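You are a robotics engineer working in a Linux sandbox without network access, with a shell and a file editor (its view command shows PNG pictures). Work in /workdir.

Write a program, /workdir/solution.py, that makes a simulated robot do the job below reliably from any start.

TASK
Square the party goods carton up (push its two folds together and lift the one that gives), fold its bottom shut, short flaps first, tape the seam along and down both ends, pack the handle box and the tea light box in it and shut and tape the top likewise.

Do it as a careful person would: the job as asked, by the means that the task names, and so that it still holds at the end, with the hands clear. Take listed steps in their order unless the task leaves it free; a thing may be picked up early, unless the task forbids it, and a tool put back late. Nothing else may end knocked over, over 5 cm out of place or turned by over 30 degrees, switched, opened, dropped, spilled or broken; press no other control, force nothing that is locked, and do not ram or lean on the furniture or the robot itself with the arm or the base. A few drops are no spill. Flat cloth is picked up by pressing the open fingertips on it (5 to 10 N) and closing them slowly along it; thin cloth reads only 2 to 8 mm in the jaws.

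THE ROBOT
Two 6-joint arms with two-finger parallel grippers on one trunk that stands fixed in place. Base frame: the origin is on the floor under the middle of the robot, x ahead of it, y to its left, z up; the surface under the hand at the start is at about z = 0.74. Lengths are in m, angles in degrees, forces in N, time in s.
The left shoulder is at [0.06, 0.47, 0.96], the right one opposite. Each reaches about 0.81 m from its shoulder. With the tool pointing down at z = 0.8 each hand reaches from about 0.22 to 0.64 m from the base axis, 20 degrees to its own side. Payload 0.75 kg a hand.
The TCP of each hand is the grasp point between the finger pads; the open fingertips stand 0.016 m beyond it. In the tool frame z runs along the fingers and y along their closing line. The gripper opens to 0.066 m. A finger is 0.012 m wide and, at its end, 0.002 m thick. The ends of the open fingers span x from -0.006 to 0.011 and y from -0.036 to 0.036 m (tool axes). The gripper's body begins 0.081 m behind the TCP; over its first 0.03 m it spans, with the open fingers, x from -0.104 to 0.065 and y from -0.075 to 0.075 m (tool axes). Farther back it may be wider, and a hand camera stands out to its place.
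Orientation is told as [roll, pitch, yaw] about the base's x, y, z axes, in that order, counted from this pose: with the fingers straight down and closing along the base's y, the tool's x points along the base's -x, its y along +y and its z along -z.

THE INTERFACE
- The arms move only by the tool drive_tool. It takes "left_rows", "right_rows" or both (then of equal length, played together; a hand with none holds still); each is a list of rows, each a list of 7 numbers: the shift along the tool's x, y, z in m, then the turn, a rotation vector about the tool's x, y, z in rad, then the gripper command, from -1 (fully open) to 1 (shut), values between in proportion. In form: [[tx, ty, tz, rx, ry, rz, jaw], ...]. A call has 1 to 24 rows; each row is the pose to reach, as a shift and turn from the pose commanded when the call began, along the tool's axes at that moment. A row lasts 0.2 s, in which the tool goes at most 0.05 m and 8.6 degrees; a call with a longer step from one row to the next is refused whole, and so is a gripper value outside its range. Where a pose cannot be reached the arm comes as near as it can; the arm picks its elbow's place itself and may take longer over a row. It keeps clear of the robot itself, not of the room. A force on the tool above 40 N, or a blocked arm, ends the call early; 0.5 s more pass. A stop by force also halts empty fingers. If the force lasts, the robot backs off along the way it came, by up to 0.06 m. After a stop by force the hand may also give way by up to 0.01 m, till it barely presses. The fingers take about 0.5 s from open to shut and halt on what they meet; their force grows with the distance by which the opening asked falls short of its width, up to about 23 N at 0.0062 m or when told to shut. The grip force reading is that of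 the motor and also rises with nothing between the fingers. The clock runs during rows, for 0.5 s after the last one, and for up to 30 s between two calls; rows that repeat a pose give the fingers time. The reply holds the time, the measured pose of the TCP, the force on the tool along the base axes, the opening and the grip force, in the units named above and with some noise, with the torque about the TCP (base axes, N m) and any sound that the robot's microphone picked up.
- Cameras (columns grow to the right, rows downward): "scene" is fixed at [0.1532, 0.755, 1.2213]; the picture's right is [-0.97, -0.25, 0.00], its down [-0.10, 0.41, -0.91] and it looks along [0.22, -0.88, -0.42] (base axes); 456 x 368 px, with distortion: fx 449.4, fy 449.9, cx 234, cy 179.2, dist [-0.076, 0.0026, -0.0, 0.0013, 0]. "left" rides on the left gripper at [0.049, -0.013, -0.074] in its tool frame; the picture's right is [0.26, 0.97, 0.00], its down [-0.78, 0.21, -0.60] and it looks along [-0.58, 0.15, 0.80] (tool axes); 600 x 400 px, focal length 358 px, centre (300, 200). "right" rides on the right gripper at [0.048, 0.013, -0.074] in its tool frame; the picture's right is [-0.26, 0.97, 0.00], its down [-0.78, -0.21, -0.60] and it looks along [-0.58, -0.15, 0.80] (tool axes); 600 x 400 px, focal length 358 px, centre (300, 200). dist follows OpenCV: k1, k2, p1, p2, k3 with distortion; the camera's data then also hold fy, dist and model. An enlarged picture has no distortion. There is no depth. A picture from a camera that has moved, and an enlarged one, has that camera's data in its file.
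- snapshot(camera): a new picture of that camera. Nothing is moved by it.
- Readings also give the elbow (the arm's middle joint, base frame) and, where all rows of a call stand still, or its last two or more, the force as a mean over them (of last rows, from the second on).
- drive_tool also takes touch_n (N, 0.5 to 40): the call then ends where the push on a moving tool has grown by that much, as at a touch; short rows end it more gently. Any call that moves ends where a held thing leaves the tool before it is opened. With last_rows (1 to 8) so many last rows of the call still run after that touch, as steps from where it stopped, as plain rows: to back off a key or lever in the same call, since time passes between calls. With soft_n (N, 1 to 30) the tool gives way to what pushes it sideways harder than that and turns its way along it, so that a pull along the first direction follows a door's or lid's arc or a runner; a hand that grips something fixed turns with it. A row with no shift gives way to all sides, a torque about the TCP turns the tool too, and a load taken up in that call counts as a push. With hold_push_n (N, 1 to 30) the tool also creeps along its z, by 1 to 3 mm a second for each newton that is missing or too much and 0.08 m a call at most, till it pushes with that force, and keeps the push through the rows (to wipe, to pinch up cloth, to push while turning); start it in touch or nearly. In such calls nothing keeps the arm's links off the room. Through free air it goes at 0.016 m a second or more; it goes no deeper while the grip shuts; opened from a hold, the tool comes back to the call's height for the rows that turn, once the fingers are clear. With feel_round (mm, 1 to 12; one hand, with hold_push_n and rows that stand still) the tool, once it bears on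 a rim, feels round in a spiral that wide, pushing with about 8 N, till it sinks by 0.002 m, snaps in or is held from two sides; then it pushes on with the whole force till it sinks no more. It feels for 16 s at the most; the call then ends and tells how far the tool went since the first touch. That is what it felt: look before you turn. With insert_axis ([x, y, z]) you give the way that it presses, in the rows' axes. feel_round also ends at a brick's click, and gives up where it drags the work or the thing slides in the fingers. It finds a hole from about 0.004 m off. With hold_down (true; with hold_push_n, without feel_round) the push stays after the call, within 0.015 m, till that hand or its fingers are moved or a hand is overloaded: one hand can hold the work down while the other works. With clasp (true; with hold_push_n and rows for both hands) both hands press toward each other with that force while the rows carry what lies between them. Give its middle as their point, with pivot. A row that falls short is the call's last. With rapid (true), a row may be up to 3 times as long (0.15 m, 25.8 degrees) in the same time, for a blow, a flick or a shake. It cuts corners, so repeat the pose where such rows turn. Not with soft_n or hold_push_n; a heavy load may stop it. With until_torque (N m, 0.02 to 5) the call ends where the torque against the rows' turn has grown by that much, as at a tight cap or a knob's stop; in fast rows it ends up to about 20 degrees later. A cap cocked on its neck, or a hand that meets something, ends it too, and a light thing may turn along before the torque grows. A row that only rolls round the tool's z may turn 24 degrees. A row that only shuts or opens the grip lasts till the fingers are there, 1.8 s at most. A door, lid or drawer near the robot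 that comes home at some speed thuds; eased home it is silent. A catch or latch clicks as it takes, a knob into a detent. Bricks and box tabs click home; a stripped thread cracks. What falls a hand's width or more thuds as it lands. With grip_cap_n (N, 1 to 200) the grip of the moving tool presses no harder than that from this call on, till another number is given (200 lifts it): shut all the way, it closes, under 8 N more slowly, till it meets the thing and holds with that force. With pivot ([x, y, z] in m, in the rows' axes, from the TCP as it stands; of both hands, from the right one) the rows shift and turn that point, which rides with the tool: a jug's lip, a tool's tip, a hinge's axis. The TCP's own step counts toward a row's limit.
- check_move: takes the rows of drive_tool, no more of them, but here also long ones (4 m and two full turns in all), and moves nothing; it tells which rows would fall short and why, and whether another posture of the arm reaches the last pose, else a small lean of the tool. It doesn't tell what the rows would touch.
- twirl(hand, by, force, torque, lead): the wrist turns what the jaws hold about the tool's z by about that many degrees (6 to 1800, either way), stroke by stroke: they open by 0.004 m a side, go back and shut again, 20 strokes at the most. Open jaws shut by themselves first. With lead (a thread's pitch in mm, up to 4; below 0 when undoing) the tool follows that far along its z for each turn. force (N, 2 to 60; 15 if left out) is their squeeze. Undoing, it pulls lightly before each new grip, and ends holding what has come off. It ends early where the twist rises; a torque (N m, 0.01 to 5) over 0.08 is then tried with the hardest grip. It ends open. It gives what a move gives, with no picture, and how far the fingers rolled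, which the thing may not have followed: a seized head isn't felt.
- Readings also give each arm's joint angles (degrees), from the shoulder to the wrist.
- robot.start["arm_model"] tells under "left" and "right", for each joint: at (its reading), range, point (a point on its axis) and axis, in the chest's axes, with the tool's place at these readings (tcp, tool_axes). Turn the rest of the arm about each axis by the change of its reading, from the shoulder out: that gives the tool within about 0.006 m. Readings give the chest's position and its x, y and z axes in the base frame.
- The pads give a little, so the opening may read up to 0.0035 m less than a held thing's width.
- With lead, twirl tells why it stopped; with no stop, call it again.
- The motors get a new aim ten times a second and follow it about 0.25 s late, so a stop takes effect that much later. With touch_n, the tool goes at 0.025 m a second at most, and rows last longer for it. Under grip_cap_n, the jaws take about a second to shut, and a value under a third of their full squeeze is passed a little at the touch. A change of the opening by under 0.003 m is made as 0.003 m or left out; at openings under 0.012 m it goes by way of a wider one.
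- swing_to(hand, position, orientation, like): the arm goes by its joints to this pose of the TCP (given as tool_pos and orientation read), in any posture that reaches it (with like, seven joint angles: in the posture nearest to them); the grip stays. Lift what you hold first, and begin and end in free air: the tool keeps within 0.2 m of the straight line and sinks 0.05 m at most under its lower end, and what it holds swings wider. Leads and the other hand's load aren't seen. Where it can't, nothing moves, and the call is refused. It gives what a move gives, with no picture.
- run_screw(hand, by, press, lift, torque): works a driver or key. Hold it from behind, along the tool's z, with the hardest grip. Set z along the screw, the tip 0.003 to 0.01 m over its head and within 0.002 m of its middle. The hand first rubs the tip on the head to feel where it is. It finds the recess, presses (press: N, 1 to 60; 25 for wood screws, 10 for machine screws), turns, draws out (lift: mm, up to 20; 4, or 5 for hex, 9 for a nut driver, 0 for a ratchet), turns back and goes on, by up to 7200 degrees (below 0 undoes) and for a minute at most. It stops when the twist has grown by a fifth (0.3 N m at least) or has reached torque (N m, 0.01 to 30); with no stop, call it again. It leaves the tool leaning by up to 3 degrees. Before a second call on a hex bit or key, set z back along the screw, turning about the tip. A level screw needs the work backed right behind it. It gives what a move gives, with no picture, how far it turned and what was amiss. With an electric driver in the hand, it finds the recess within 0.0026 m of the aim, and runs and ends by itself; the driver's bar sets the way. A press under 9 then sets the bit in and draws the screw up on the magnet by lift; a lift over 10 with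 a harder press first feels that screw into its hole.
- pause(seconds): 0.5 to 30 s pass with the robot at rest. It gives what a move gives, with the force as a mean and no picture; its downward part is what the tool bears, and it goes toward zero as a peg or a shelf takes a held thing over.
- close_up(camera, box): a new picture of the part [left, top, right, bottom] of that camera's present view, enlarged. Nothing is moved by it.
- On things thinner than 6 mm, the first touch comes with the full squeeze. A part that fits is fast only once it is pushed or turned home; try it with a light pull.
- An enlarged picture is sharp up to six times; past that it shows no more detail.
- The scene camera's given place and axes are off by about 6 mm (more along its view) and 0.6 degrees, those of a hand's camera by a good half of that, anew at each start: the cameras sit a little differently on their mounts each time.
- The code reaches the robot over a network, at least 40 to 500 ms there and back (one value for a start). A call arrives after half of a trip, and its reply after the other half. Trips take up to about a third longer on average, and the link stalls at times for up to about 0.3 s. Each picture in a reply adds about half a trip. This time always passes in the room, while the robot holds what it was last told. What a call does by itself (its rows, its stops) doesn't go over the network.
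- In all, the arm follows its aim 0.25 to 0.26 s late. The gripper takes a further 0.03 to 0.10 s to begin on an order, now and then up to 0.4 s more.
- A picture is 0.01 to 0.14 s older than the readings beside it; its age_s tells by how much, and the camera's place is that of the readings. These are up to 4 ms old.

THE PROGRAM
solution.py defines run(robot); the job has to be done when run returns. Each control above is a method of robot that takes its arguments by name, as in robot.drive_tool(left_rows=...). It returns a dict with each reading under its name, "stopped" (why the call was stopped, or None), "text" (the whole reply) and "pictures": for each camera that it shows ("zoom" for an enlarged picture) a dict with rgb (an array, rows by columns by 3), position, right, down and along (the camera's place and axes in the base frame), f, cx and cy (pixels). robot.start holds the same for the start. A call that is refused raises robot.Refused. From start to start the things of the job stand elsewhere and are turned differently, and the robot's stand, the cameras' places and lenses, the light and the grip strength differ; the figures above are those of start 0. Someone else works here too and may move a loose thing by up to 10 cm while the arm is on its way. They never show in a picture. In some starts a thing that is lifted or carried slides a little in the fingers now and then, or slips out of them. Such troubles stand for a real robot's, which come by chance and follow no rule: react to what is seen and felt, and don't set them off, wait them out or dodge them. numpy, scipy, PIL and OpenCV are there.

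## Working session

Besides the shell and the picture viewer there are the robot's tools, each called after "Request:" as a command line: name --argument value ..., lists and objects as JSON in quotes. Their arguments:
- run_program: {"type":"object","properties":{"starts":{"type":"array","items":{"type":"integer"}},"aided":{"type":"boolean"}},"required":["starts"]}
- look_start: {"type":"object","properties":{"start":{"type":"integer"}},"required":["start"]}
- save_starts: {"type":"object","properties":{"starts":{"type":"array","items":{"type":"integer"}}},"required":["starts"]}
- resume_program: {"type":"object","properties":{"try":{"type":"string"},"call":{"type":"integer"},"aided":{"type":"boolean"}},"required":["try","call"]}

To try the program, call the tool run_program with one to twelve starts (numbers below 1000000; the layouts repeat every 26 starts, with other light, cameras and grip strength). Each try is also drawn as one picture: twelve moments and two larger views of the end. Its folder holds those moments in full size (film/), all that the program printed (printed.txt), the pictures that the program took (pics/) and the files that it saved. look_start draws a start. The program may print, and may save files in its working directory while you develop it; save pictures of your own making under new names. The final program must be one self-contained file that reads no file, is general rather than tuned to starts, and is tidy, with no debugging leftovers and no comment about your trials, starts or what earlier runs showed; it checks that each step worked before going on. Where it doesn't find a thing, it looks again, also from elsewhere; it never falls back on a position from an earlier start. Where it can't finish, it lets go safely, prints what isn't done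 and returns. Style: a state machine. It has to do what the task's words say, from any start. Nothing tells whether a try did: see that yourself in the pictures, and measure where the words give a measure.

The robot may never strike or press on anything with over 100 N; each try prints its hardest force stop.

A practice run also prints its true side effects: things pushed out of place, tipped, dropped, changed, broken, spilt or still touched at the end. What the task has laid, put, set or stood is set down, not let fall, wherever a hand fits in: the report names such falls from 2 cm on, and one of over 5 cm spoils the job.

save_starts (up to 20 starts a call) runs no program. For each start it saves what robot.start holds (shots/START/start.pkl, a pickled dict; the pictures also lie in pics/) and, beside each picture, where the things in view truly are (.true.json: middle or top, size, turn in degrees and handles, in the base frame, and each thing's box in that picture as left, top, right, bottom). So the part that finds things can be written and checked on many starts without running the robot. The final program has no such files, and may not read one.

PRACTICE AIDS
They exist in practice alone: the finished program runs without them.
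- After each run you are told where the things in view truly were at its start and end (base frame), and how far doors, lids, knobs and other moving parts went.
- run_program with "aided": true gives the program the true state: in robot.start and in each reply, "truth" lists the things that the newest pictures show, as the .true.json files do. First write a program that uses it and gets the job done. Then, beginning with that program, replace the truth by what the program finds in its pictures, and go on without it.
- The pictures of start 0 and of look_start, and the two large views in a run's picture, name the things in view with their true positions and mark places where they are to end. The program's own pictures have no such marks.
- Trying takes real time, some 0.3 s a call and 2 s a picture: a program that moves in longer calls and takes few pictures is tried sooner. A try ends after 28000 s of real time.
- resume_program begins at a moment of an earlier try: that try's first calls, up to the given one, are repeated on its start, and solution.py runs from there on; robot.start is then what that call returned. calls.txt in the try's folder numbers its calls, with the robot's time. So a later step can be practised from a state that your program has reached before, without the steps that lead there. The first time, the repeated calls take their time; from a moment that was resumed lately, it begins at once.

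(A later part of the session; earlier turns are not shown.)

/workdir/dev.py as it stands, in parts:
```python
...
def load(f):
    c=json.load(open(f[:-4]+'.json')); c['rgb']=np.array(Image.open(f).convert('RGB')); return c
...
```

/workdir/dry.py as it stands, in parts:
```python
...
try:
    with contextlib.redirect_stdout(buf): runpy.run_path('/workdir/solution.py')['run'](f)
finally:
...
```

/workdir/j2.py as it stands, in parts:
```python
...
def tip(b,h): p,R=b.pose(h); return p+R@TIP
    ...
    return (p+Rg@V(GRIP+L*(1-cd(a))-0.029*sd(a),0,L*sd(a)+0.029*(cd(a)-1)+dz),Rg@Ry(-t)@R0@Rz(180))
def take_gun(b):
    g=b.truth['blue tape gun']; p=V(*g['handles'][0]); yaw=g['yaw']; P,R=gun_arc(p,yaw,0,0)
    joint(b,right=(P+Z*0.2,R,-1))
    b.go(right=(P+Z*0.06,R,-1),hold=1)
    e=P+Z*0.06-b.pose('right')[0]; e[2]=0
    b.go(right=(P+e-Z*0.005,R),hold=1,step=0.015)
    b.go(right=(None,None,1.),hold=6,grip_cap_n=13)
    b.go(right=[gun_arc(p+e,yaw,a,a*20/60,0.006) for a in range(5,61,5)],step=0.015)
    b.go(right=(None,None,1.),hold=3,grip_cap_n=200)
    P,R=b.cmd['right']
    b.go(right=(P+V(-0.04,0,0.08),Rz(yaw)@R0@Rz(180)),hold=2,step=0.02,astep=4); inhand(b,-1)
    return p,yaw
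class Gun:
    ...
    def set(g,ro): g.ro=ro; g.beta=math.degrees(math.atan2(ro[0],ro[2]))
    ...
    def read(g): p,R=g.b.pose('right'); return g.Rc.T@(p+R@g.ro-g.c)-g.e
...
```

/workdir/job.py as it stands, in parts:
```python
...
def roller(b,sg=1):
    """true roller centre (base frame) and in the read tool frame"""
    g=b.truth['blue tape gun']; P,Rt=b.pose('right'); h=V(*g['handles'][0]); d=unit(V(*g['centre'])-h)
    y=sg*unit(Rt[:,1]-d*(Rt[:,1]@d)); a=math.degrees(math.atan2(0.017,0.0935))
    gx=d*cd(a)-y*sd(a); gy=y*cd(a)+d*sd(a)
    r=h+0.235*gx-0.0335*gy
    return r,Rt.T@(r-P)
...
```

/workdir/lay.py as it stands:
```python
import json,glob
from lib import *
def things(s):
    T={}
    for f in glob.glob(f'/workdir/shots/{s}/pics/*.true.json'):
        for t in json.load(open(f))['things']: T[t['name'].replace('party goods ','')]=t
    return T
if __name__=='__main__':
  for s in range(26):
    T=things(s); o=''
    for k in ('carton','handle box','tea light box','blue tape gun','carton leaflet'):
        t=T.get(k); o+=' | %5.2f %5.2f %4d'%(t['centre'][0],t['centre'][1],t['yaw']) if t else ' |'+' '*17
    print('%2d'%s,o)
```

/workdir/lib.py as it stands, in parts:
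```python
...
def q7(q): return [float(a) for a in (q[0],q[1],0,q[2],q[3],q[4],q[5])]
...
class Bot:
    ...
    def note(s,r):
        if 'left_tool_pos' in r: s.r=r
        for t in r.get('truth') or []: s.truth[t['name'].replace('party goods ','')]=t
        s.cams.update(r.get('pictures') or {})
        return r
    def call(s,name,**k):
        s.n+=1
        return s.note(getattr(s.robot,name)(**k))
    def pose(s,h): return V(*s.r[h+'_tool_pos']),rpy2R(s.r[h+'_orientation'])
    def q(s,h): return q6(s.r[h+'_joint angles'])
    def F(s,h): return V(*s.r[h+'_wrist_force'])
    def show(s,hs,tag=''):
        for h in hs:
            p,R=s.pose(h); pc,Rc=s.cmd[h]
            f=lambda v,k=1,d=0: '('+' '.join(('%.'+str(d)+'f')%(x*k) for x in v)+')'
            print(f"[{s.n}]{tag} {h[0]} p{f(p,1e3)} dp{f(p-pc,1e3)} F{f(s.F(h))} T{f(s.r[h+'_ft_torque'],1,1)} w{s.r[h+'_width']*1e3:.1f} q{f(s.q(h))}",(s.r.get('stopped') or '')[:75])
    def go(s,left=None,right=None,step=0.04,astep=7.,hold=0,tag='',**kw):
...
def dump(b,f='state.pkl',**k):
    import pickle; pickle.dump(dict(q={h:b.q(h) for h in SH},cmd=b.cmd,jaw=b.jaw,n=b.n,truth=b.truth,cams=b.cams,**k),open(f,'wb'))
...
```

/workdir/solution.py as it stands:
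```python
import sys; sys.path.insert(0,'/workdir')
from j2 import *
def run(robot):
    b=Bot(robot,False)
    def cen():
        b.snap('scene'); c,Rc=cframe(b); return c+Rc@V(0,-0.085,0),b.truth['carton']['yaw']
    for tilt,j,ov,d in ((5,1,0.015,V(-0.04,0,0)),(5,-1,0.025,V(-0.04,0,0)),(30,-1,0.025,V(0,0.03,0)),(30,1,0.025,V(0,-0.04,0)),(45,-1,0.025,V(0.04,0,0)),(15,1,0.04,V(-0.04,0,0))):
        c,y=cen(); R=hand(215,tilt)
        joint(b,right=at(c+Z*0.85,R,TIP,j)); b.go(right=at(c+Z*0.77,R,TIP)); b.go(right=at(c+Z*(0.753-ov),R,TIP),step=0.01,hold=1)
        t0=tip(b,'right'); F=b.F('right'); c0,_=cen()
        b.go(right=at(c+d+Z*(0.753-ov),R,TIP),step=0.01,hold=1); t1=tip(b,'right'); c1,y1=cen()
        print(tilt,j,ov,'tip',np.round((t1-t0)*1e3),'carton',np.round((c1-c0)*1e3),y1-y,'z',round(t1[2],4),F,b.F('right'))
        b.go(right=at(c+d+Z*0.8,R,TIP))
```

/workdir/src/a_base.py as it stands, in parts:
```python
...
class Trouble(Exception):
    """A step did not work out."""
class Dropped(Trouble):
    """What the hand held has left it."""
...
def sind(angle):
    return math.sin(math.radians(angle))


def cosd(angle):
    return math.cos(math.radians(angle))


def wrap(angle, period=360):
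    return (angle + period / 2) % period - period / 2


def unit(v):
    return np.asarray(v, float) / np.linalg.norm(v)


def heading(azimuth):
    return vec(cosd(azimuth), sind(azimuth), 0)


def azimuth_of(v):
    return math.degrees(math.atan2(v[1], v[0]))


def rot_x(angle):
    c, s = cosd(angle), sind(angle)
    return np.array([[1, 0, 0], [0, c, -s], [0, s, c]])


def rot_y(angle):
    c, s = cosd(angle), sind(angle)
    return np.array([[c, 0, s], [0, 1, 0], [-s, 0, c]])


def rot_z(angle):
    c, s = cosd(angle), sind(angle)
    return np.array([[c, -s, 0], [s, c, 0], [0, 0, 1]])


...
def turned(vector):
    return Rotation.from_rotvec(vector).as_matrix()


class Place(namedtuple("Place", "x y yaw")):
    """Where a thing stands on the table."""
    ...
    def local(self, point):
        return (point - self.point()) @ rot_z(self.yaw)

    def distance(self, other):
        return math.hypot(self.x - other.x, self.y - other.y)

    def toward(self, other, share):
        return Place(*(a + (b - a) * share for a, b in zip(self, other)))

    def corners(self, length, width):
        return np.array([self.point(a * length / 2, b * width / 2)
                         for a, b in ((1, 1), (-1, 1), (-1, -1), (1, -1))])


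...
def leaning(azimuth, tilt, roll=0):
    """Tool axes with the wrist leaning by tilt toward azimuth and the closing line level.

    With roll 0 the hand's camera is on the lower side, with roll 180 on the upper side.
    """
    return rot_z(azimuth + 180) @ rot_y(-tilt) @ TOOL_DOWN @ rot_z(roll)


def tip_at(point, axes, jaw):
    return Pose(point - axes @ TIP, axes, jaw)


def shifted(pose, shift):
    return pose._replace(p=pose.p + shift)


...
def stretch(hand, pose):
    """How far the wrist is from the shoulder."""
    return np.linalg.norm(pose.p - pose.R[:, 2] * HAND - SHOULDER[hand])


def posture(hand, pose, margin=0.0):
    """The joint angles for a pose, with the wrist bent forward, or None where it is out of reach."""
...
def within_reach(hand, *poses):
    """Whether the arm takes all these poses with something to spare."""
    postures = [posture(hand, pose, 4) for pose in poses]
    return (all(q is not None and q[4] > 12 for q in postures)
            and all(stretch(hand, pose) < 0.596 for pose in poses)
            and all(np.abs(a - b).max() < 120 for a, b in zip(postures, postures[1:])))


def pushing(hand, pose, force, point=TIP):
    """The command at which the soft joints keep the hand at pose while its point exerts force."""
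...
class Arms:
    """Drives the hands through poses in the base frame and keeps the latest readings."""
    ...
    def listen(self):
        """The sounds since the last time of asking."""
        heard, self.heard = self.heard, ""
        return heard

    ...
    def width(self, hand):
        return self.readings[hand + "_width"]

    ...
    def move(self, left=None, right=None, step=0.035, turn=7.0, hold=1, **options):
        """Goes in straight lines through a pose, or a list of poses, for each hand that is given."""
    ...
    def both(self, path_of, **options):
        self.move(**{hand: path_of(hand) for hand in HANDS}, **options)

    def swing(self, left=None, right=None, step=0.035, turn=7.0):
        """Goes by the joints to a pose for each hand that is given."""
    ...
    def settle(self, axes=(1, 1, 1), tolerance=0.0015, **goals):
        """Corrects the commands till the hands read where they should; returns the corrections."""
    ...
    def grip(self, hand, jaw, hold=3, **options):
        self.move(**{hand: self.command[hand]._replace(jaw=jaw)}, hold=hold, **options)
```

```bash
cd /workdir; cat > src/c_hands.py <<'EOF'


# ---------------------------------------------------------------------------- handling the carton

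WATCH = {"left": Pose(vec(0.34, 0.22, 1.20), leaning(100, 15), OPEN),
         "right": Pose(vec(0.34, -0.37, 1.20), leaning(255, 15), OPEN)}
BLANK_MIDDLE = (LEFT_FOLD + RIGHT_FOLD) / 2
LYING_AXIS, INVERTED_AXIS, ROLLING_AXIS = TABLE + HALF_WIDTH, TABLE + FLAP + WALL / 2, TABLE + 0.195


def flap_point(carton, outward, hinge, rim, angle, radius, sideways=0.0):
    """A point just off a flap's outer face; outward is its wall's bearing in the carton's frame."""
    wall = Place(carton.x, carton.y, carton.yaw + outward)
    return wall.point(hinge - radius * sind(angle) + 0.003 * cosd(angle), sideways,
                      rim + radius * cosd(angle) + 0.003 * sind(angle))


class CartonWork:
    """The moves that the two hands make on the carton."""

    def __init__(self, arms):
        self.arms = arms

    def approach(self, **poses):
        """Goes over the given poses at a safe height."""
        self.arms.swing(**poses)

    def drag(self, start, goal, grips):
        """Slides the flat blank under the fingertips; grips says how far along it each hand presses."""
        steps = math.ceil(max(start.distance(goal) / 0.02, abs(goal.yaw - start.yaw) / 4, 1))
        places = [start.toward(goal, share) for share in np.linspace(0, 1, steps + 1)]
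        paths = {hand: self.pressing_path(hand, places, along) for hand, along in grips.items()}
        if not all(paths.values()):
            return False
        self.arms.swing(**{hand: shifted(path[0], 0.12 * UP) for hand, path in paths.items()})
        self.arms.move(**{hand: shifted(path[0], 0.015 * UP) for hand, path in paths.items()})
        pressed = {hand: [pushing(hand, pose, -10 * UP) for pose in path] for hand, path in paths.items()}
        self.arms.move(**{hand: path[0] for hand, path in pressed.items()}, step=0.012)
        self.arms.move(**pressed, step=0.025, hold=2)
        self.arms.move(**{hand: shifted(path[-1], 0.02 * UP) for hand, path in paths.items()}, step=0.015)
        self.arms.move(**{hand: shifted(path[-1], 0.12 * UP) for hand, path in paths.items()})
        return True

    @staticmethod
    def pressing_path(hand, places, along):
        """The most upright hand that reaches a spot of the blank at all of its places, if any does."""
        across = float(np.clip(min(place.x for place in places) - 0.35, -0.05, 0.04))
        points = [place.point(along, across, TABLE + 0.011) for place in places]
        lean = azimuth_of(SHOULDER[hand] - np.mean(points, axis=0))
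        for tilt in (5, 15, 23, 30):
            path = [tip_at(point, leaning(lean, tilt), SHUT) for point in points]
            if within_reach(hand, shifted(path[0], 0.12 * UP), *path, shifted(path[-1], 0.12 * UP)):
                return path
        return None

    def raise_fold(self, blank, height):
        """Pushes the two folds together and lifts the right one; height is its fingertip's over the table."""
        arms = self.arms
        fold = {"left": LEFT_FOLD, "right": RIGHT_FOLD}
        along = heading(blank.yaw)

        def finger(hand, outside, z, tilt=29):
            axes = leaning(blank.yaw + 90 - 90 * SIDE[hand], tilt, -90 * SIDE[hand])
            return tip_at(blank.point(fold[hand] + SIDE[hand] * outside, 0, z), axes, SHUT)

        arms.swing(**{hand: finger(hand, 0.022, TABLE + 0.13) for hand in HANDS})
        arms.both(lambda hand: finger(hand, 0.022, TABLE + 0.02))
        arms.both(lambda hand: pushing(hand, finger(hand, 0.022, TABLE - 0.002), -3 * UP), step=0.006, hold=2)
        level = {"left": arms.tip("left")[2] + 0.001, "right": arms.tip("right")[2] + height}
        ready = {hand: finger(hand, 0.012, level[hand]) for hand in HANDS}
        arms.both(lambda hand: ready[hand], step=0.005)
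        trim = arms.settle(axes=(1, 0, 1), tolerance=0.0006, **ready)
        squeeze = {hand: shifted(pushing(hand, finger(hand, 0, level[hand]), -SIDE[hand] * 24 * along), trim[hand])
                   for hand in HANDS}
        arms.both(lambda hand: squeeze[hand], step=0.005)
        arms.move(right=shifted(squeeze["right"], 0.025 * UP), step=0.005, hold=2)

        stop = blank.local(arms.tip("left"))[0]
        anchor = blank.point(stop, 0, TABLE + BOARD)

        def lifting(angle, force):
            point = blank.point(stop - 0.24 - 0.17 * cosd(angle), 0, TABLE + 0.0055 + 0.17 * sind(angle))
            return pushing("right", tip_at(point, ready["right"].R, SHUT), force * unit(anchor - point))

        def holding(force, tilt):
            return pushing("left", finger("left", stop - LEFT_FOLD, level["left"], tilt), -force * along - 1.5 * UP)

        arms.move(left=holding(11, 29), step=0.01,
                  right=[lifting(20, 17), lifting(30, 13), lifting(40, 9), lifting(50, 7)])
        arms.move(left=holding(5, 45), step=0.01)
        arms.move(right=[lifting(angle, 5) for angle in range(55, 116, 5)], step=0.015)
        arms.move(right=[lifting(angle, 0) for angle in range(110, 80, -5)], step=0.015)
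        arms.both(lambda hand: [shifted(arms.command[hand], SIDE[hand] * out * along + rise * UP)
                                for out, rise in ((0.01, 0.03), (0.08, 0.07))], step=0.015)
        arms.move(left=shifted(arms.command["left"], 0.13 * UP))

    def roll(self, start, start_z, goal, goal_z, offset=0.0):
        """Clasps the end walls and tips the carton a quarter turn, its near side going up.

        The heights are those of the walls' middle; the clasp lies by offset to the near side of it.
        """
        arms = self.arms

        def palm(hand, place, z, angle, outside):
            frame = rot_z(place.yaw - 90) @ rot_y(angle)
            point = place.point(z=z) + frame @ vec(-offset, SIDE[hand] * (HALF_LENGTH + outside), 0)
            return tip_at(point, frame @ rot_y(-45) @ leaning(180 - 90 * SIDE[hand], 70), OPEN)

        def clasp(hand, place, z, angle):
            return pushing(hand, palm(hand, place, z, angle, 0), -SIDE[hand] * 22 * heading(place.yaw))

        arms.swing(**{hand: palm(hand, start, start_z + 0.2, 0, 0.08) for hand in HANDS})
        arms.both(lambda hand: palm(hand, start, start_z + 0.004, 0, 0.05))
        arms.both(lambda hand: palm(hand, start, start_z + 0.004, 0, 0.01), step=0.012)
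        arms.both(lambda hand: clasp(hand, start, start_z + 0.004, 0), step=0.01, hold=2)
        self.check_clasp(HALF_LENGTH)
        sag = np.mean([arms.tip(hand)[2] for hand in HANDS]) - start_z
        arms.both(lambda hand: [clasp(hand, start, ROLLING_AXIS, 0)]
                  + [clasp(hand, start.toward(goal, share), ROLLING_AXIS, 90 * share)
                     for share in np.linspace(0, 1, 10)[1:]]
                  + [clasp(hand, goal, goal_z + 0.02, 90)], step=0.02, turn=5.1)
        self.check_clasp(HALF_LENGTH)
        drop = np.mean([arms.tip(hand)[2] for hand in HANDS]) - (goal_z + offset + sag) + 0.004
        arms.both(lambda hand: shifted(arms.command[hand], -drop * UP), step=0.008)
        arms.both(lambda hand: palm(hand, goal, goal_z, 90, 0.04), step=0.01)
        arms.both(lambda hand: palm(hand, goal, goal_z + 0.18, 90, 0.09))

    def check_clasp(self, half):
        span = np.linalg.norm(self.arms.tip("left") - self.arms.tip("right"))
        print("span", round(span - 2 * half, 4))
        if abs(span - 2 * half) > 0.02:
            raise Trouble("the carton is not between the hands")

    def steer(self, start, goal, outward, z):
        """Slides and turns the carton between two fingertips; outward is the left one's wall."""
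        arms = self.arms
        half = HALF_WIDTH if outward % 180 else HALF_LENGTH

        def finger(hand, place, outside, rise=0.0):
            normal = place.yaw + outward
            lean = np.clip(normal, 60, 100) if hand == "left" else np.clip(normal + 180, 245, 300)
            point = place.point(z=z + rise) + SIDE[hand] * (half + outside) * heading(normal)
            return tip_at(point, leaning(lean, 70), SHUT)

        def pinch(hand, place):
            return pushing(hand, finger(hand, place, 0), -SIDE[hand] * 9 * heading(place.yaw + outward))

        steps = math.ceil(max(abs(goal.yaw - start.yaw) / 5, 1))
        arms.swing(**{hand: finger(hand, start, 0.09, 0.18) for hand in HANDS})
        arms.both(lambda hand: [finger(hand, start, 0.08, 0.02), finger(hand, start, 0.02)])
        arms.both(lambda hand: pinch(hand, start), step=0.01)
        self.check_clasp(half)
        arms.both(lambda hand: [pinch(hand, start.toward(goal, share)) for share in np.linspace(0, 1, steps + 1)],
                  step=0.02, hold=2)
        arms.both(lambda hand: finger(hand, goal, 0.03), step=0.01, hold=0)
        arms.both(lambda hand: [finger(hand, goal, 0.08, 0.02), finger(hand, goal, 0.09, 0.18)])

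    def crease_short_flaps(self, carton, rim):
        """Folds both short flaps well past level, so that they stay in when let go."""
        arms = self.arms

        def finger(hand, angle, radius, tilt, rise=0.0):
            outward = 90 - 90 * SIDE[hand]
            point = flap_point(carton, outward, 0.12, rim, angle, radius) + rise * UP
            return tip_at(point, leaning(carton.yaw + outward, tilt, 180), SHUT)

        arms.swing(**{hand: finger(hand, -45, 0.075, 35, 0.09) for hand in HANDS})
        arms.both(lambda hand: finger(hand, -45, 0.06, 35))
        arms.settle(**{hand: finger(hand, -45, 0.06, 35) for hand in HANDS})
        inward = [(angle, 0.055, 35) for angle in range(-30, 61, 15)]
        inward += [(75, 0.05, 28), (90, 0.046, 20), (105, 0.043, 12)]
        inward += [(angle, 0.04, 5) for angle in (120, 135, 150, 162)]
        arms.both(lambda hand: [finger(hand, *stage) for stage in inward], step=0.015, hold=2)
        arms.both(lambda hand: [finger(hand, angle, 0.04, 5) for angle in (145, 125, 105, 85)]
                  + [finger(hand, 85, 0.04, 5, 0.04), finger(hand, 85, 0.03, 15, 0.12)], step=0.02)

    def shut_long_flaps(self, carton, rim):
        """Folds both long flaps down and leaves the left hand astride the seam, holding them."""
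        arms = self.arms

        def fingers(hand, angle, radius=0.058, rise=0.0):
            outward = -90 * SIDE[hand]
            point = flap_point(carton, outward, 0.085, rim + BOARD, angle, radius, -0.03 * SIDE[hand]) + rise * UP
            return tip_at(point, leaning(carton.yaw + outward, 45), OPEN)

        arms.swing(**{hand: fingers(hand, -45, 0.08, 0.08) for hand in HANDS})
        arms.both(lambda hand: fingers(hand, -45, 0.065))
        arms.both(lambda hand: [fingers(hand, angle) for angle in range(-30, 91, 15)]
                  + [pushing(hand, fingers(hand, 90), -6 * UP)], step=0.015, hold=2)
        arms.move(left=[fingers("left", angle) for angle in (75, 55, 35, 20)] + [fingers("left", 20, rise=0.04)],
                  step=0.02)

        def astride(across, height):
            return tip_at(carton.point(HOLD_ALONG, across, rim + BOARD + height), leaning(carton.yaw - 22, 30), OPEN)

        arms.move(left=[astride(-0.05, 0.10), astride(-0.04, 0.06)])
        trim = arms.settle(axes=(1, 1, 0), left=astride(-0.04, 0.06))["left"]
        arms.move(left=[shifted(astride(*stage), trim) for stage in ((-0.02, 0.04), (-0.008, 0.025), (0, 0.008))],
                  step=0.012)
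        arms.move(left=pushing("left", shifted(astride(0, 0), trim), -17 * UP), step=0.01)
        arms.move(right=[fingers("right", 90, rise=0.02), fingers("right", 30, 0.08, 0.02),
                         fingers("right", -45, 0.09, 0.06)], step=0.02)


HOLD_ALONG = 0.085
EOF
cat > src/d_boxes.py <<'EOF'


# ---------------------------------------------------------------------------- handling the boxes

Grasp = namedtuple("Grasp", "flip pitch roll offset")
PACKING_PITCH = 18
ANY_GRASP = sorted((Grasp(*choice) for choice in itertools.product(
    (0, 180), (0, 10, 20, 30, 40, -10, -20, -30, -40), (0, 10, -10, 20, -20), (0, 0.02, -0.02, 0.04, -0.04))),
    key=lambda grasp: abs(grasp.pitch - 10) + 3 * abs(grasp.roll) + 700 * abs(grasp.offset))
PACKING_GRASPS = [Grasp(flip, PACKING_PITCH, 0, 0) for flip in (0, 180)]


def grasp_pose(name, place, grasp, rise=0.0, jaw=OPEN):
    axes = rot_z(place.yaw + grasp.flip) @ rot_x(grasp.roll) @ rot_y(-grasp.pitch) @ TOOL_DOWN
    point = place.point(grasp.offset, 0, TABLE + BOX_SIZES[name][2] - 0.01)
    return Pose(point + rise * rot_z(place.yaw + grasp.flip) @ rot_x(grasp.roll) @ UP, axes, jaw)


def clear_of_robot(pose):
    """Whether the gripper's body stays off the plate that the robot stands on."""
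    body = pose.p + np.array(list(itertools.product((-0.104, 0.065), (-0.075, 0.075), (-0.081, -0.111)))) @ pose.R.T
    return not np.any((body[:, 0] < 0.18) & (body[:, 2] < 0.84))


def can_grasp(name, place, grasp):
    poses = [grasp_pose(name, place, grasp, rise) for rise in (0.1, 0)]
    return within_reach("left", *poses) and clear_of_robot(poses[-1])


def gap_between(outline, other):
    """The clear distance between two rectangles, below zero where they overlap."""
    gaps = []
    for one, two in ((outline, other), (other, outline)):
        for corner, neighbour in zip(one, np.roll(one, 1, axis=0)):
            gaps.append(((two - corner) @ unit(corner - neighbour)).min())
    return max(gaps)


class BoxWork:
    """The moves that the left hand makes with the boxes."""

    def __init__(self, arms, eyes):
        self.arms, self.eyes = arms, eyes

    def pick(self, name, place, grasp):
        """Takes a box, looking again on the way down; returns the height that the hand read at the grip."""
        arms = self.arms
        arms.swing(left=grasp_pose(name, place, grasp, 0.12))
        for rise in (0.12, 0.04):
            for _ in range(3):
                arms.move(left=grasp_pose(name, place, grasp, rise))
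                trim = arms.settle(left=grasp_pose(name, place, grasp, rise))["left"]
                before, place = place, self.eyes.box_below(name, place)
                if not can_grasp(name, place, grasp):
                    raise Trouble(f"the {name} has moved out of reach")
                if before.distance(place) < 0.015:
                    break
        for rise in (0.03, 0):
            arms.move(left=shifted(grasp_pose(name, place, grasp, rise), trim), step=0.012)
            if rise:
                trim = arms.settle(left=grasp_pose(name, place, grasp, rise))["left"]
        if arms.pose("left").p[2] > grasp_pose(name, place, grasp).p[2] + 0.012:
            raise Trouble(f"a finger has landed on the {name}")
        arms.grip("left", SHUT, hold=5, grip_cap_n=14)
        height = arms.pose("left").p[2]
        arms.move(left=shifted(grasp_pose(name, place, grasp, 0.1, SHUT), trim), step=0.02)
        self.check_grip(name)
        return height

    def check_grip(self, name):
        if abs(self.arms.width("left") - BOX_SIZES[name][1] + 0.002) > 0.006:
            raise Dropped(f"the {name} is not in the hand")

    def put(self, name, place, grasp, height):
        """Sets the held box down on the table."""
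        arms = self.arms
        arms.swing(left=grasp_pose(name, place, grasp, 0.1, SHUT), step=0.025, turn=6)
        arms.move(left=grasp_pose(name, place, grasp, 0.025, SHUT), step=0.02)
        self.check_grip(name)
        arms.move(left=shifted(arms.command["left"], (height - 0.005 - arms.pose("left").p[2]) * UP), step=0.008)
        arms.grip("left", OPEN)
        arms.move(left=grasp_pose(name, place, grasp, 0.12), step=0.025)

    def pack(self, name, carton, lean, height):
        """Lowers the held box into the carton, leaning the hand so that the box goes to one side."""
        arms = self.arms
        axes = rot_z(carton.yaw + 180) @ rot_x(lean) @ rot_y(-PACKING_PITCH) @ TOOL_DOWN
        rail = carton.point(0.015)

        def at(z, jaw=SHUT):
            point = rail + 0.09 * axes[:, 2]
            return Pose(vec(point[0], point[1], z), axes, jaw)

        arms.move(left=shifted(arms.command["left"], (RIM_UPRIGHT + FLAP + 0.07 - arms.command["left"].p[2]) * UP),
                  step=0.025)
        arms.swing(left=at(RIM_UPRIGHT + FLAP + 0.07), step=0.025, turn=6)
        trim = arms.settle(left=at(RIM_UPRIGHT + FLAP + 0.07))["left"]
        self.check_grip(name)
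        floor = height + 2 * BOARD + BOX_SIZES[name][1] / 2 * abs(sind(lean))
        arms.move(left=shifted(at(floor + 0.1), trim), step=0.02)
        trim = arms.settle(left=at(floor + 0.1))["left"]
        arms.move(left=shifted(at(floor + 0.03), trim), step=0.015)
        arms.move(left=shifted(arms.command["left"], (floor - 0.008 - arms.pose("left").p[2]) * UP), step=0.008)
        print("pack", name, arms.pose("left").p[2] - floor)
        arms.grip("left", OPEN)
        arms.move(left=shifted(at(floor + 0.06, OPEN), trim), step=0.012, hold=0)
        arms.move(left=at(RIM_UPRIGHT + FLAP + 0.07, OPEN), step=0.025)
EOF
cat > src/e_gun.py <<'EOF'


# ---------------------------------------------------------------------------- handling the tape gun

GUN_GRIP = vec(-0.118, -0.0265, 0.029)
GUN_NOSE = 0.235
ROLLER_RADIUS = 0.012
ROLLER_IN_HAND = vec(0.075, 0.035, 0.218)


class GunWork:
    """The moves that the right hand makes with the tape gun."""

    def __init__(self, arms, eyes):
        self.arms, self.eyes = arms, eyes
        self.roller = ROLLER_IN_HAND

    @staticmethod
    def on_arc(gun, angle, tilt, rise=0.0, jaw=SHUT):
        """The hand at the handle while the gun is tipped up by angle about its nose."""
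        along = GUN_NOSE * (1 - cosd(angle)) - GUN_GRIP[2] * sind(angle)
        z = GUN_NOSE * sind(angle) + GUN_GRIP[2] * cosd(angle)
        return Pose(gun.point(GUN_GRIP[0] + along, GUN_GRIP[1], TABLE + z + rise),
                    leaning(gun.yaw + 180, tilt, 180), jaw)

    def take(self, gun):
        """Grips the handle lightly, lets the gun swing down as it is lifted, then grips it hard."""
        arms = self.arms
        arms.swing(right=self.on_arc(gun, 0, 0, 0.16, OPEN))
        for _ in range(3):
            arms.move(right=self.on_arc(gun, 0, 0, 0.09, OPEN))
            trim = arms.settle(right=self.on_arc(gun, 0, 0, 0.09, OPEN))["right"]
            before, gun = gun, self.eyes.gun_below(gun)
            if before.distance(gun) < 0.015:
                break
        arms.move(right=[shifted(self.on_arc(gun, 0, 0, rise, OPEN), trim) for rise in (0.05, -0.005)], step=0.015)
        arms.grip("right", SHUT, hold=6, grip_cap_n=13)
        self.check_grip()
        arms.move(right=[shifted(self.on_arc(gun, angle, angle / 10, 0.006), trim) for angle in range(5, 61, 5)],
                  step=0.015, hold=0)
        arms.grip("right", SHUT, grip_cap_n=200)
        arms.move(right=shifted(self.on_arc(gun, 60, 0, 0.07), vec(-0.04, 0, 0)), step=0.02, turn=4)
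        self.check_grip()
        return gun

    def check_grip(self):
        if not 0.018 < self.arms.width("right") < 0.03:
            raise Dropped("the tape gun is not in the hand")

    def put_back(self, gun):
        """Stands the gun on its nose and lowers the handle to the table."""
        arms = self.arms
        arms.swing(right=shifted(self.on_arc(gun, 70, 10, 0.07), vec(-0.02, 0, 0)), step=0.025, turn=5)
        arms.move(right=self.on_arc(gun, 70, 14, 0.01), step=0.015)
        arms.move(right=[self.on_arc(gun, angle, angle / 5) for angle in range(65, -1, -5)], step=0.015, hold=2)
        arms.grip("right", OPEN)
        arms.move(right=self.on_arc(gun, 0, 0, 0.14, OPEN), step=0.025)

    def rolling(self, carton, along, z, lean, force=(0, 0)):
        """The command that has the roller on the seam's plane, pressing by force (along, up)."""
        skew = math.degrees(math.atan2(self.roller[0], self.roller[2]))
        axes = leaning(carton.yaw, lean, -90) @ rot_y(-skew)
        pose = Pose(carton.point(along, 0, z) - axes @ self.roller, axes, SHUT)
        return pushing("right", pose, force[0] * heading(carton.yaw) + force[1] * UP, self.roller)
EOF
```

```text
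(no output)
```

```bash
cd /workdir; cat >> src/e_gun.py <<'EOF'

    def line_up(self, carton, top):
        """Brings the roller over the far end of the seam and measures where it is in the hand."""
        arms = self.arms
        arms.move(right=CARRY, step=0.025, turn=5)
        arms.swing(right=self.rolling(carton, -0.15, top + 0.07, 36), step=0.025, turn=6)
        for _ in range(3):
            hover = self.rolling(carton, -0.165, top + 0.025, 30)
            arms.move(right=hover, step=0.015)
            self.trim = arms.settle(right=hover)["right"]
            self.check_grip()
            hand = arms.pose("right")
            before, self.roller = self.roller, (self.eyes.roller(carton, top, self.roller) - hand.p) @ hand.R
            print("roller", self.roller.round(3), self.trim.round(3))
            if np.linalg.norm(self.roller - before) < 0.012:
                return
        raise Trouble("the tape gun does not keep its place in the hand")

    def follow(self, carton, stages, step=0.01):
        for stage in stages:
            self.arms.move(right=shifted(self.rolling(carton, *stage), self.trim), step=step)
            self.eyes.report(self, carton, stage)

    def tape_far_end(self, carton, top):
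        """Rolls up the far wall, over its edge and along the first part of the seam."""
        wall, on_top = -HALF_LENGTH - ROLLER_RADIUS, top + ROLLER_RADIUS
        self.follow(carton, [(wall - 0.03, top - 0.02, 22), (wall - 0.02, top - 0.055, 18),
                             (wall + 0.025, top - 0.055, 18, (4, 0)), (wall + 0.025, top - 0.03, 19, (4, 0)),
                             (wall + 0.025, top - 0.005, 22, (4, 0)), (wall + 0.015, top + 0.005, 24, (2, 0)),
                             (wall + 0.015, on_top, 25, (0, -2)), (wall + 0.03, on_top - 0.008, 26, (0, -6)),
                             (-0.06, on_top - 0.01, 27, (0, -6)), (-0.025, on_top - 0.01, 28, (0, -6))])

    def tape_middle(self, carton, top):
        on_top = top + ROLLER_RADIUS
        self.follow(carton, [(along, on_top - 0.028 * sind(lean), lean, (0, -6))
                             for along, lean in ((0.01, 32), (0.045, 40), (0.08, 48))])

    def tape_near_end(self, carton, top):
        wall, on_top = HALF_LENGTH + ROLLER_RADIUS, top + ROLLER_RADIUS
        self.follow(carton, [(along, on_top - 0.028 * sind(lean), lean, (0, -6))
                             for along, lean in ((0.11, 56), (0.135, 62))]
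                    + [(wall + 0.01, top - 0.012, 66, (0, -2)), (wall + 0.01, top - 0.015, 66),
                       (wall - 0.005, top - 0.015, 66, (-4, 0)), (wall - 0.005, top - 0.035, 66, (-4, 0)),
                       (wall - 0.005, top - 0.055, 66, (-4, 0)), (wall + 0.03, top - 0.05, 66),
                       (wall + 0.05, top + 0.06, 55)])
        self.arms.move(right=self.rolling(carton, 0.05, top + 0.1, 45), step=0.025, turn=5)

    def carry_back(self):
        self.arms.swing(right=CARRY, step=0.025, turn=6)


CARRY = Pose(vec(0.33, -0.48, 1.2), leaning(180, 10, 180), SHUT)
EOF
python3 - <<'EOF'
s=open('/workdir/src/c_hands.py').read()
s=s.replace('''    def approach(self, **poses):
        """Goes over the given poses at a safe height."""
        self.arms.swing(**poses)

''','')
s=s.replace('''

HOLD_ALONG = 0.085
''','''
    def lift_left(self):
        """Takes the left hand off the carton's top and to the side."""
        arms = self.arms
        lifted = shifted(arms.pose("left", arms.command["left"].jaw), 0.03 * UP)
        arms.move(left=[lifted, shifted(lifted, vec(0.0, 0.16, 0.04))], step=0.02)

    def steady(self, carton, top):
        """Presses on the taped part of the top from the side, so that the carton does not slide."""
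        arms = self.arms

        def finger(across, height):
            return tip_at(carton.point(-0.05, across, top + height), leaning(carton.yaw - 75, 30), SHUT)

        arms.move(left=[finger(-0.13, 0.06), finger(-0.025, 0.015)], step=0.025)
        arms.move(left=pushing("left", finger(-0.02, 0), -15 * UP), step=0.01)
''').replace('HOLD_ALONG','0.085')
open('/workdir/src/c_hands.py','w').write(s)
EOF
cat > src/f_job.py <<'EOF'


# ---------------------------------------------------------------------------- the job

WORK = Place(0.37, -0.07, 90)
TAPING = {"bottom": Place(0.37, -0.10, 167), "top": Place(0.395, -0.10, 167)}
RIM = {"bottom": RIM_INVERTED, "top": RIM_UPRIGHT}
FINGER_HEIGHTS = (0.0075, 0.0055, 0.0095)


class Job:
    """The state machine. Each state returns the name of the next one, or None at the end."""

    def __init__(self, robot):
        self.arms = Arms(robot)
        self.eyes = Eyes(self.arms)
        self.work = CartonWork(self.arms)
        self.box_work = BoxWork(self.arms, self.eyes)
        self.gun_work = GunWork(self.arms, self.eyes)
        self.end = "bottom"
        self.carton = self.gun = self.gun_home = self.blank_goal = None
        self.boxes = {}
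        self.to_pack = list(BOX_SIZES)
        self.lifts = 0

    def watch(self):
        self.arms.swing(**WATCH)

    def see_standing(self):
        self.watch()
        self.carton = self.eyes.standing(self.carton, self.end)
        return self.carton

    def survey(self):
        self.arms.swing(left=WATCH["left"], right=Pose(vec(0.33, -0.55, 1.10), leaning(180, 0), OPEN))
        self.gun = self.gun_home = self.eyes.gun()
        self.blank_goal = Place(0.39, max(-0.09, self.gun.y + 0.053 + 0.45), 90)
        return "make_room"

    def make_room(self):
        """Moves each box that lies in the way, or where it cannot be taken for packing, to the left."""
        self.arms.swing(left=Pose(vec(0.33, 0.15, 1.13), leaning(150, 5), OPEN), right=WATCH["right"])
        self.boxes = self.eyes.boxes(self.to_pack)
        outlines = {name: place.corners(*BOX_SIZES[name][:2]) for name, place in self.boxes.items()}
        row = self.blank_goal.y + 0.305
        for name in sorted(self.boxes, key=lambda name: self.boxes[name].x):
            if outlines[name][:, 1].min() < row - 0.045 or not self.packing_grasp(name, self.boxes[name]):
                self.park(name, row, [outline for other, outline in outlines.items() if other != name])
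                return "make_room"
        return "place_blank"

    @staticmethod
    def packing_grasp(name, place):
        return next((grasp for grasp in PACKING_GRASPS if can_grasp(name, place, grasp)), None)

    def park(self, name, row, others):
        place = self.boxes[name]
        slots = [Place(x, row + shift, 0) for shift in (0, 0.04, 0.08) for x in (0.365, 0.55, 0.34, 0.58, 0.61, 0.46)]
        slots = [slot for slot in slots if self.packing_grasp(name, slot)
                 and all(gap_between(slot.corners(*BOX_SIZES[name][:2]), other) > 0.03 for other in others)]
        for grasp in (grasp for grasp in ANY_GRASP if can_grasp(name, place, grasp)):
            for slot, turn in itertools.product(slots, (0, 180)):
                slot, level = slot._replace(yaw=turn), grasp._replace(roll=0)
                if can_grasp(name, slot, level):
                    print("park", name, place, grasp, slot)
                    self.box_work.put(name, slot, level, self.box_work.pick(name, place, grasp))
                    return
        raise Trouble(f"the {name} cannot be moved out of the way")

    def place_blank(self):
        """Slides the flat carton to where both hands reach its folds."""
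        self.watch()
        self.carton, goal = self.eyes.blank(self.carton), self.blank_goal
        if self.carton.distance(goal) < 0.02 and abs(self.carton.yaw - goal.yaw) < 7:
            return "square_up"
        if self.work.drag(self.carton, goal, {"left": 0.07, "right": -0.2}):
            return "place_blank"
        nearer = Place(min(self.carton.x, goal.x), goal.y, self.carton.yaw)
        if self.work.drag(self.carton, nearer, {"right": BLANK_MIDDLE}):
            return "place_blank"
        raise Trouble("the flat carton is out of reach")

    def square_up(self):
        self.lifts += 1
        self.work.raise_fold(self.carton, FINGER_HEIGHTS[(self.lifts - 1) % len(FINGER_HEIGHTS)])
        return "stand_up"

    def stand_up(self):
        self.watch()
        self.carton = self.eyes.lying(self.carton)
        self.work.roll(self.carton, LYING_AXIS + 0.003, WORK, INVERTED_AXIS)
        self.carton = WORK
        return "fold_short_flaps"

    def fold_short_flaps(self):
        self.work.crease_short_flaps(self.see_standing(), RIM[self.end])
        return "turn_for_taping"

    def steer_to(self, goal):
        """Takes the carton one stage toward goal; tells whether it was there already."""
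        carton = self.see_standing()
        if carton.distance(goal) < 0.015 and abs(carton.yaw - goal.yaw) < 6:
            return True
        z = INVERTED_AXIS if self.end == "bottom" else TABLE + 0.09
        by_ends = carton.yaw < 118 or (carton.yaw < 138 and goal.yaw < 128)
        if by_ends != (goal.yaw < 128):
            goal = WORK.toward(TAPING[self.end], 0.5)
        self.work.steer(carton, goal, 0 if by_ends else -90, z)
        self.carton = goal
        return False

    def turn_for_taping(self):
        return "fold_long_flaps" if self.steer_to(TAPING[self.end]) else "turn_for_taping"

    def fold_long_flaps(self):
        self.work.shut_long_flaps(self.carton, RIM[self.end])
        return "take_gun"

    def take_gun(self):
        self.gun = self.gun_work.take(self.gun)
        return "tape"

    def tape(self):
        gun, carton, top = self.gun_work, self.carton, RIM[self.end] + BOARD
        gun.line_up(carton, top)
        gun.tape_far_end(carton, top)
        self.work.lift_left()
        gun.tape_middle(carton, top)
        self.work.steady(carton, top)
        gun.tape_near_end(carton, top)
        self.work.lift_left()
        return "return_gun"

    def return_gun(self):
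        self.gun_work.carry_back()
        self.gun_work.put_back(self.gun_home)
        self.gun = self.gun_home
        return "turn_back" if self.end == "bottom" else "finish"

    def turn_back(self):
        return "tip_over" if self.steer_to(WORK) else "turn_back"

    def tip_over(self):
        self.work.roll(self.carton, INVERTED_AXIS, WORK, LYING_AXIS)
        return "set_upright"

    def set_upright(self):
        self.watch()
        self.carton = self.eyes.tipped(WORK)
        self.work.roll(self.carton, LYING_AXIS, WORK, (TABLE + RIM_UPRIGHT) / 2 + 0.0035, offset=0.022)
        self.carton, self.end = WORK, "top"
        return "pack"

    def pack(self):
        name = self.to_pack[0]
        carton = self.see_standing()
        place = self.boxes[name]
        height = self.box_work.pick(name, place, self.packing_grasp(name, place))
        self.box_work.pack(name, carton, 20 if len(self.to_pack) == 2 else -15, height)
        self.to_pack.remove(name)
        return "pack" if self.to_pack else "fold_short_flaps"

    def finish(self):
        self.see_standing()
        return None
EOF
cat > src/z_dev.py <<'EOF'


# ---------------------------------------------------------------------------- DEV ONLY
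import pickle, os, traceback
np.set_printoptions(precision=4, suppress=True, linewidth=170)
LOOKS = []


class TrueEyes:
    def __init__(self, arms):
        self.arms = arms
        self.truth = {}

    def look(self, kind, cameras, **info):
        pictures, fresh = {}, {}
        for camera in cameras:
            reply = self.arms.call("snapshot", camera=camera)
            pictures[camera] = reply["pictures"][camera]
            for thing in reply.get("truth") or []:
                fresh[thing["name"].replace("party goods ", "")] = thing
        self.truth.update(fresh)
        LOOKS.append(dict(kind=kind, call=self.arms.count, pictures=pictures, truth=dict(self.truth), fresh=list(fresh),
                          hands={h: tuple(self.arms.pose(h, self.arms.width(h))) for h in HANDS},
                          info={k: tuple(v) if isinstance(v, Place) else v for k, v in info.items()}))
        if os.environ.get("DRY") is None:
            pickle.dump(LOOKS[-1], open("look_%03d_%s.pkl" % (self.arms.count, kind), "wb"))
        return self.truth

    def flaps(self):
        t = self.truth
        c = t.get("carton", {})
        print("    C", c.get("centre"), c.get("yaw"), c.get("tilt"), " ".join("".join(w[0] for w in k.split()[1:]) + "=%.0f" % v["now"] for k, v in sorted(t.items()) if "now" in v and "carton" in k))

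    def gun_place(self):
        g = self.truth["blue tape gun"]
        return Place(*Place(*g["handles"][0][:2], g["yaw"]).point(0.13, 0.0265)[:2], g["yaw"])

    def gun(self):
        self.look("gun", ("right", "scene"))
        return self.gun_place()

    def gun_below(self, prior):
        self.look("gun_below", ("right",), prior=prior)
        return self.gun_place()

    def boxes(self, names):
        t = self.look("boxes", ("left", "right", "scene"))
        return {n: Place(*t[n]["centre"][:2], t[n]["yaw"]) for n in names}

    def box_below(self, name, prior):
        t = self.look("box_below", ("left",), name=name, prior=prior)[name]
        return Place(*t["centre"][:2], prior.yaw + wrap(t["yaw"] - prior.yaw, 180))

    def blank(self, prior):
        t = self.look("blank", ("left", "right", "scene"))["carton"]
        self.flaps()
        return Place(*t["centre"][:2], t["yaw"] + 180)

    def middle(self, near):
        t = self.truth
        c = (vec(*t["carton"]["centre"]) + vec(*t["carton back wall"]["centre"])) / 2
        return Place(c[0], c[1], near + wrap(t["carton"]["yaw"] - near, 180))

    def lying(self, prior):
        t = self.look("lying", ("left", "right", "scene"), prior=prior)
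        self.flaps()
        if t["carton left wall"]["now"] < 40:
            raise Trouble("not open")
        return self.middle(90)

    def tipped(self, prior):
        self.look("tipped", ("left", "right", "scene"), prior=prior)
        self.flaps()
        return self.middle(90)

    def standing(self, prior, end):
        self.look("standing", ("left", "right", "scene"), prior=prior, end=end)
        self.flaps()
        return self.middle(prior.yaw)

    def true_roller(self):
        g = self.truth["blue tape gun"]
        hand = self.arms.pose("right")
        h = vec(*g["handles"][0])
        d = unit(vec(*g["centre"]) - h)
        y = -unit(hand.R[:, 1] - d * (hand.R[:, 1] @ d))
        a = math.degrees(math.atan2(0.017, 0.0935))
        return h + 0.235 * (d * cosd(a) - y * sind(a)) - 0.0335 * (y * cosd(a) + d * sind(a))

    def roller(self, carton, top, guess):
        self.look("roller", ("left", "right", "scene"), carton=carton, top=top, guess=guess)
        self.flaps()
        return self.true_roller()

    def report(self, gun, carton, stage):
        arms = self.arms
        heard, torque = arms.listen(), arms.torque("right") @ rot_z(carton.yaw)
        for thing in arms.call("snapshot", camera="right").get("truth") or []:
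            self.truth[thing["name"].replace("party goods ", "")] = thing
        hand = arms.pose("right")
        mm = lambda p: np.round(carton.local(p) * 1e3).astype(int)
        print("[%d]" % arms.count, (round(stage[0] * 1e3), round(stage[1] * 1e3), *stage[2:]), "true", mm(self.true_roller()), "read", mm(hand.p + hand.R @ gun.roller),
              "T%.2f" % torque[1], "w%.1f" % (arms.width("right") * 1e3), heard.replace("heard:", ""), "carton", mm(self.middle(carton.yaw).point())[:2], "L", mm(arms.tip("left")))


_call = Arms.call
Arms.count = 0
def _counted(self, tool, **arguments):
    self.count += 1
    return _call(self, tool, **arguments)
Arms.call = _counted
if "Eyes" not in globals() or DEV.get("truth"):
    Eyes = TrueEyes


def plain(v):
    if isinstance(v, (Place, Pose, Grasp)): return ("@", type(v).__name__, tuple(v))
    if isinstance(v, dict): return {k: plain(x) for k, x in v.items()}
    return v


def unplain(v):
    if isinstance(v, tuple) and v and isinstance(v[0], str) and v[0] == "@": return globals()[v[1]](*v[2])
    if isinstance(v, dict): return {k: unplain(x) for k, x in v.items()}
    return v


def data(o):
    return {k: plain(v) for k, v in vars(o).items() if k not in ("robot", "readings", "arms", "eyes", "work", "box_work", "gun_work")}


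def run(robot):
    job = Job(robot)
    parts = dict(job=job, arms=job.arms, eyes=job.eyes, gun=job.gun_work)
    state = "survey"
    if DEV.get("resume"):
        import glob
        saved = pickle.load(open(glob.glob("/workdir/runs/%s_*/at_%03d_*.pkl" % DEV["resume"])[0], "rb"))
        state = saved["state"]
        for k, o in parts.items(): vars(o).update(unplain(saved[k]))
        job.arms.call("pause", seconds=0.5)
    count = 0
    while state and count < DEV.get("states", 60):
        count += 1
        print("== [%d] %s t=%.0f" % (job.arms.count, state, job.arms.readings["time_s"]))
        if os.environ.get("DRY") is None:
            pickle.dump(dict(state=state, **{k: data(o) for k, o in parts.items()}), open("at_%03d_%s.pkl" % (job.arms.count, state), "wb"))
        if state == DEV.get("until") and count > 1: break
        try:
            state = getattr(job, state)()
        except Trouble as trouble:
            print("TROUBLE", trouble, [(f.name, f.lineno) for f in traceback.extract_tb(trouble.__traceback__)][1:-1])
            for h in HANDS: print(h, job.arms.pose(h).p, job.arms.readings[h + "_joint angles"], job.arms.readings[h + "_wrist_force"])
            break
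EOF
cat > build.py <<'EOF'
"""python3 build.py [final] [k=v ...]"""
import sys,glob
args=sys.argv[1:]
parts=sorted(glob.glob('/workdir/src/[a-y]_*.py'))
s=''.join(open(p).read() for p in parts)
if 'final' not in args:
    dev={a.split('=')[0]:eval(a.split('=',1)[1]) for a in args}
    s+='\n\nDEV = %r\n'%dev+open('/workdir/src/z_dev.py').read()
open('/workdir/solution.py','w').write(s)
EOF
cat > dry2.py <<'EOF'
"""kinematic dry run of the job with ideal results: python3 dry2.py START..."""
import sys,os,pickle,io,contextlib,runpy
os.environ['DRY']='1'
import lay
from lib import q7
G=runpy.run_path('/workdir/solution.py'); G=G['run'].__globals__
globals().update({k:v for k,v in G.items() if not k.startswith('__')})
class Fake:
    class Refused(Exception): pass
    def __init__(s,n):
        d=pickle.load(open(f'/workdir/shots/{n}/start.pkl','rb')); s.start=d
        a=Arms(s); s.cmd=dict(a.command); s.q={h:posture(h,s.cmd[h]) for h in HANDS}; s.t=0; s.warn=set()
    def rep(s):
        r={'stopped':None,'text':'','time_s':s.t}
        for h in HANDS:
            r.update({h+'_tool_pos':list(s.cmd[h].p),h+'_orientation':list(Rotation.from_matrix(s.cmd[h].R@TOOL_DOWN).as_euler('xyz',degrees=True)),h+'_wrist_force':[0,0,0],h+'_ft_torque':[0,0,0],h+'_width':0.02,h+'_joint angles':q7(s.q[h])})
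        return r
    def drive_tool(s,**k):
        import traceback
        where=[(f.name,f.lineno) for f in traceback.extract_stack() if f.filename.endswith('solution.py') and f.name not in('run','drive','move','call','_counted','both','swing')]
        for h in HANDS:
            rows=k.get(h+'_rows')
            if not rows: continue
            p0,R0,_=s.cmd[h]
            for r in rows:
                pose=Pose(p0+R0@vec(*r[:3]),R0@turned(r[3:6]),r[6]); q=posture(h,pose)
                if q is None: s.warn.add(f'UNREACH {h} {where} {posture(h,pose,-99)}'); continue
                if q[4]<10 or np.abs(q-s.q[h]).max()>30: s.warn.add(f'JUMP/SING {h} {where}')
                if stretch(h,pose)>0.6 or posture(h,pose,2) is None: s.warn.add(f'tight {h} {where}')
                s.q[h]=q
            s.cmd[h]=pose
        s.t+=0.2*len(rows or k['left_rows'])+0.7
        return s.rep()
    def __getattr__(s,n): return lambda **k: s.rep()
class IdealEyes:
    def __init__(s,arms): s.arms=arms; T=lay.things(N); s.T=T; s.b={n:Place(*T[n]['centre'][:2],T[n]['yaw']) for n in BOX_SIZES}; t=T.get('carton',dict(centre=(0.4,-0.2),yaw=-90)); s.c=Place(*t['centre'][:2],t['yaw']+180); W.append(s)
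    def gun(s):
        g=s.T.get('blue tape gun',dict(handles=[[0.35,-0.62]],yaw=5)); return Place(*Place(*g['handles'][0][:2],g['yaw']).point(0.13,0.0265)[:2],g['yaw'])
    def gun_below(s,p): return p
    def boxes(s,n): return dict(s.b)
    def box_below(s,n,p): return p
    def blank(s,p): return s.c
    def lying(s,p): return Place(*p.point(-0.024)[:2],p.yaw)
    def tipped(s,p): return p
    def standing(s,p,e): return p
    def roller(s,c,top,g): h=s.arms.pose('right'); return h.p+h.R@g
    def report(s,*a): pass
W=[]
G['Eyes']=IdealEyes
_put=BoxWork.put
def put(s,name,place,*a): _put(s,name,place,*a); W[-1].b[name]=place
BoxWork.put=put
_drag=CartonWork.drag
def drag(s,a,b,g):
    ok=_drag(s,a,b,g)
    if ok: W[-1].c=b
    return ok
CartonWork.drag=drag
BoxWork.check_grip=GunWork.check_grip=CartonWork.check_clasp=lambda *a:None
G['DEV'].pop('resume',None); G['DEV'].pop('states',None)
seen=set()
for N in [int(a) for a in sys.argv[1:] if a!='v']:
    f=Fake(N); buf=io.StringIO()
    with contextlib.redirect_stdout(buf): run(f)
    L=buf.getvalue().splitlines()
    print(N,'t=%.0f'%f.t,[l for l in L if l.startswith('==')][-1],*[l for l in L if 'TROUBLE' in l or 'v' in sys.argv],sep='\n   ' if 'v' in sys.argv else ' ')
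    for w in sorted(f.warn-seen): print('    ',w)
    seen|=f.warn
EOF
python3 build.py && python3 dry2.py 7 v
```

```text
7
   t=154
   == [60] turn_for_taping t=149
   == [0] survey t=0
   == [1] make_room t=5
   park handle box Place(x=0.359, y=0.245, yaw=-70.0) Grasp(flip=0, pitch=10, roll=0, offset=0) Place(x=0.365, y=np.float64(0.22572940605662684), yaw=0)
   == [14] make_room t=30
   == [15] place_blank t=32
   == [22] place_blank t=46
   == [23] square_up t=49
   == [35] stand_up t=79
   == [46] fold_short_flaps t=109
   == [52] turn_for_taping t=128
   == [60] turn_for_taping t=149
   TROUBLE the left hand cannot reach [0.517 0.038 1.074] [('turn_for_taping', 855), ('steer_to', 850), ('steer', 450)]
   left [0.34 0.22 1.2 ] [36.30158777107785, 1.5732941588138019, 0.0, 61.75660467654846, 10.690829049443156, 105.4468651928707, -39.828711370474544] [0, 0, 0]
   right [ 0.34 -0.37  1.2 ] [10.636937865501666, -11.40902835401814, 0.0, 76.3733686123263, 14.193900545327937, 107.89668422208692, -59.135530576599685] [0, 0, 0]
     JUMP/SING left [('stand_up', 833), ('roll', 414)]
     JUMP/SING left [('stand_up', 833), ('roll', 419)]
     JUMP/SING right [('stand_up', 833), ('roll', 414)]
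     JUMP/SING right [('stand_up', 833), ('roll', 419)]
     UNREACH left [('stand_up', 833), ('roll', 414)] [ 32.1105   7.5641 123.3552 112.6578  46.3197 179.1621]
     UNREACH left [('stand_up', 833), ('roll', 419)] [  45.5906   21.9665  113.8361  121.6795   43.4986 -179.1208]
     UNREACH right [('stand_up', 833), ('roll', 414)] [  -6.9114    0.1161  133.4838   84.7998   75.0037 -178.7712]
     UNREACH right [('stand_up', 833), ('roll', 419)] [ 13.9203  10.7979 133.9796  97.5527  64.9758 179.6584]
     tight right [('stand_up', 833), ('roll', 414)]
     tight right [('stand_up', 833), ('roll', 419)]
```

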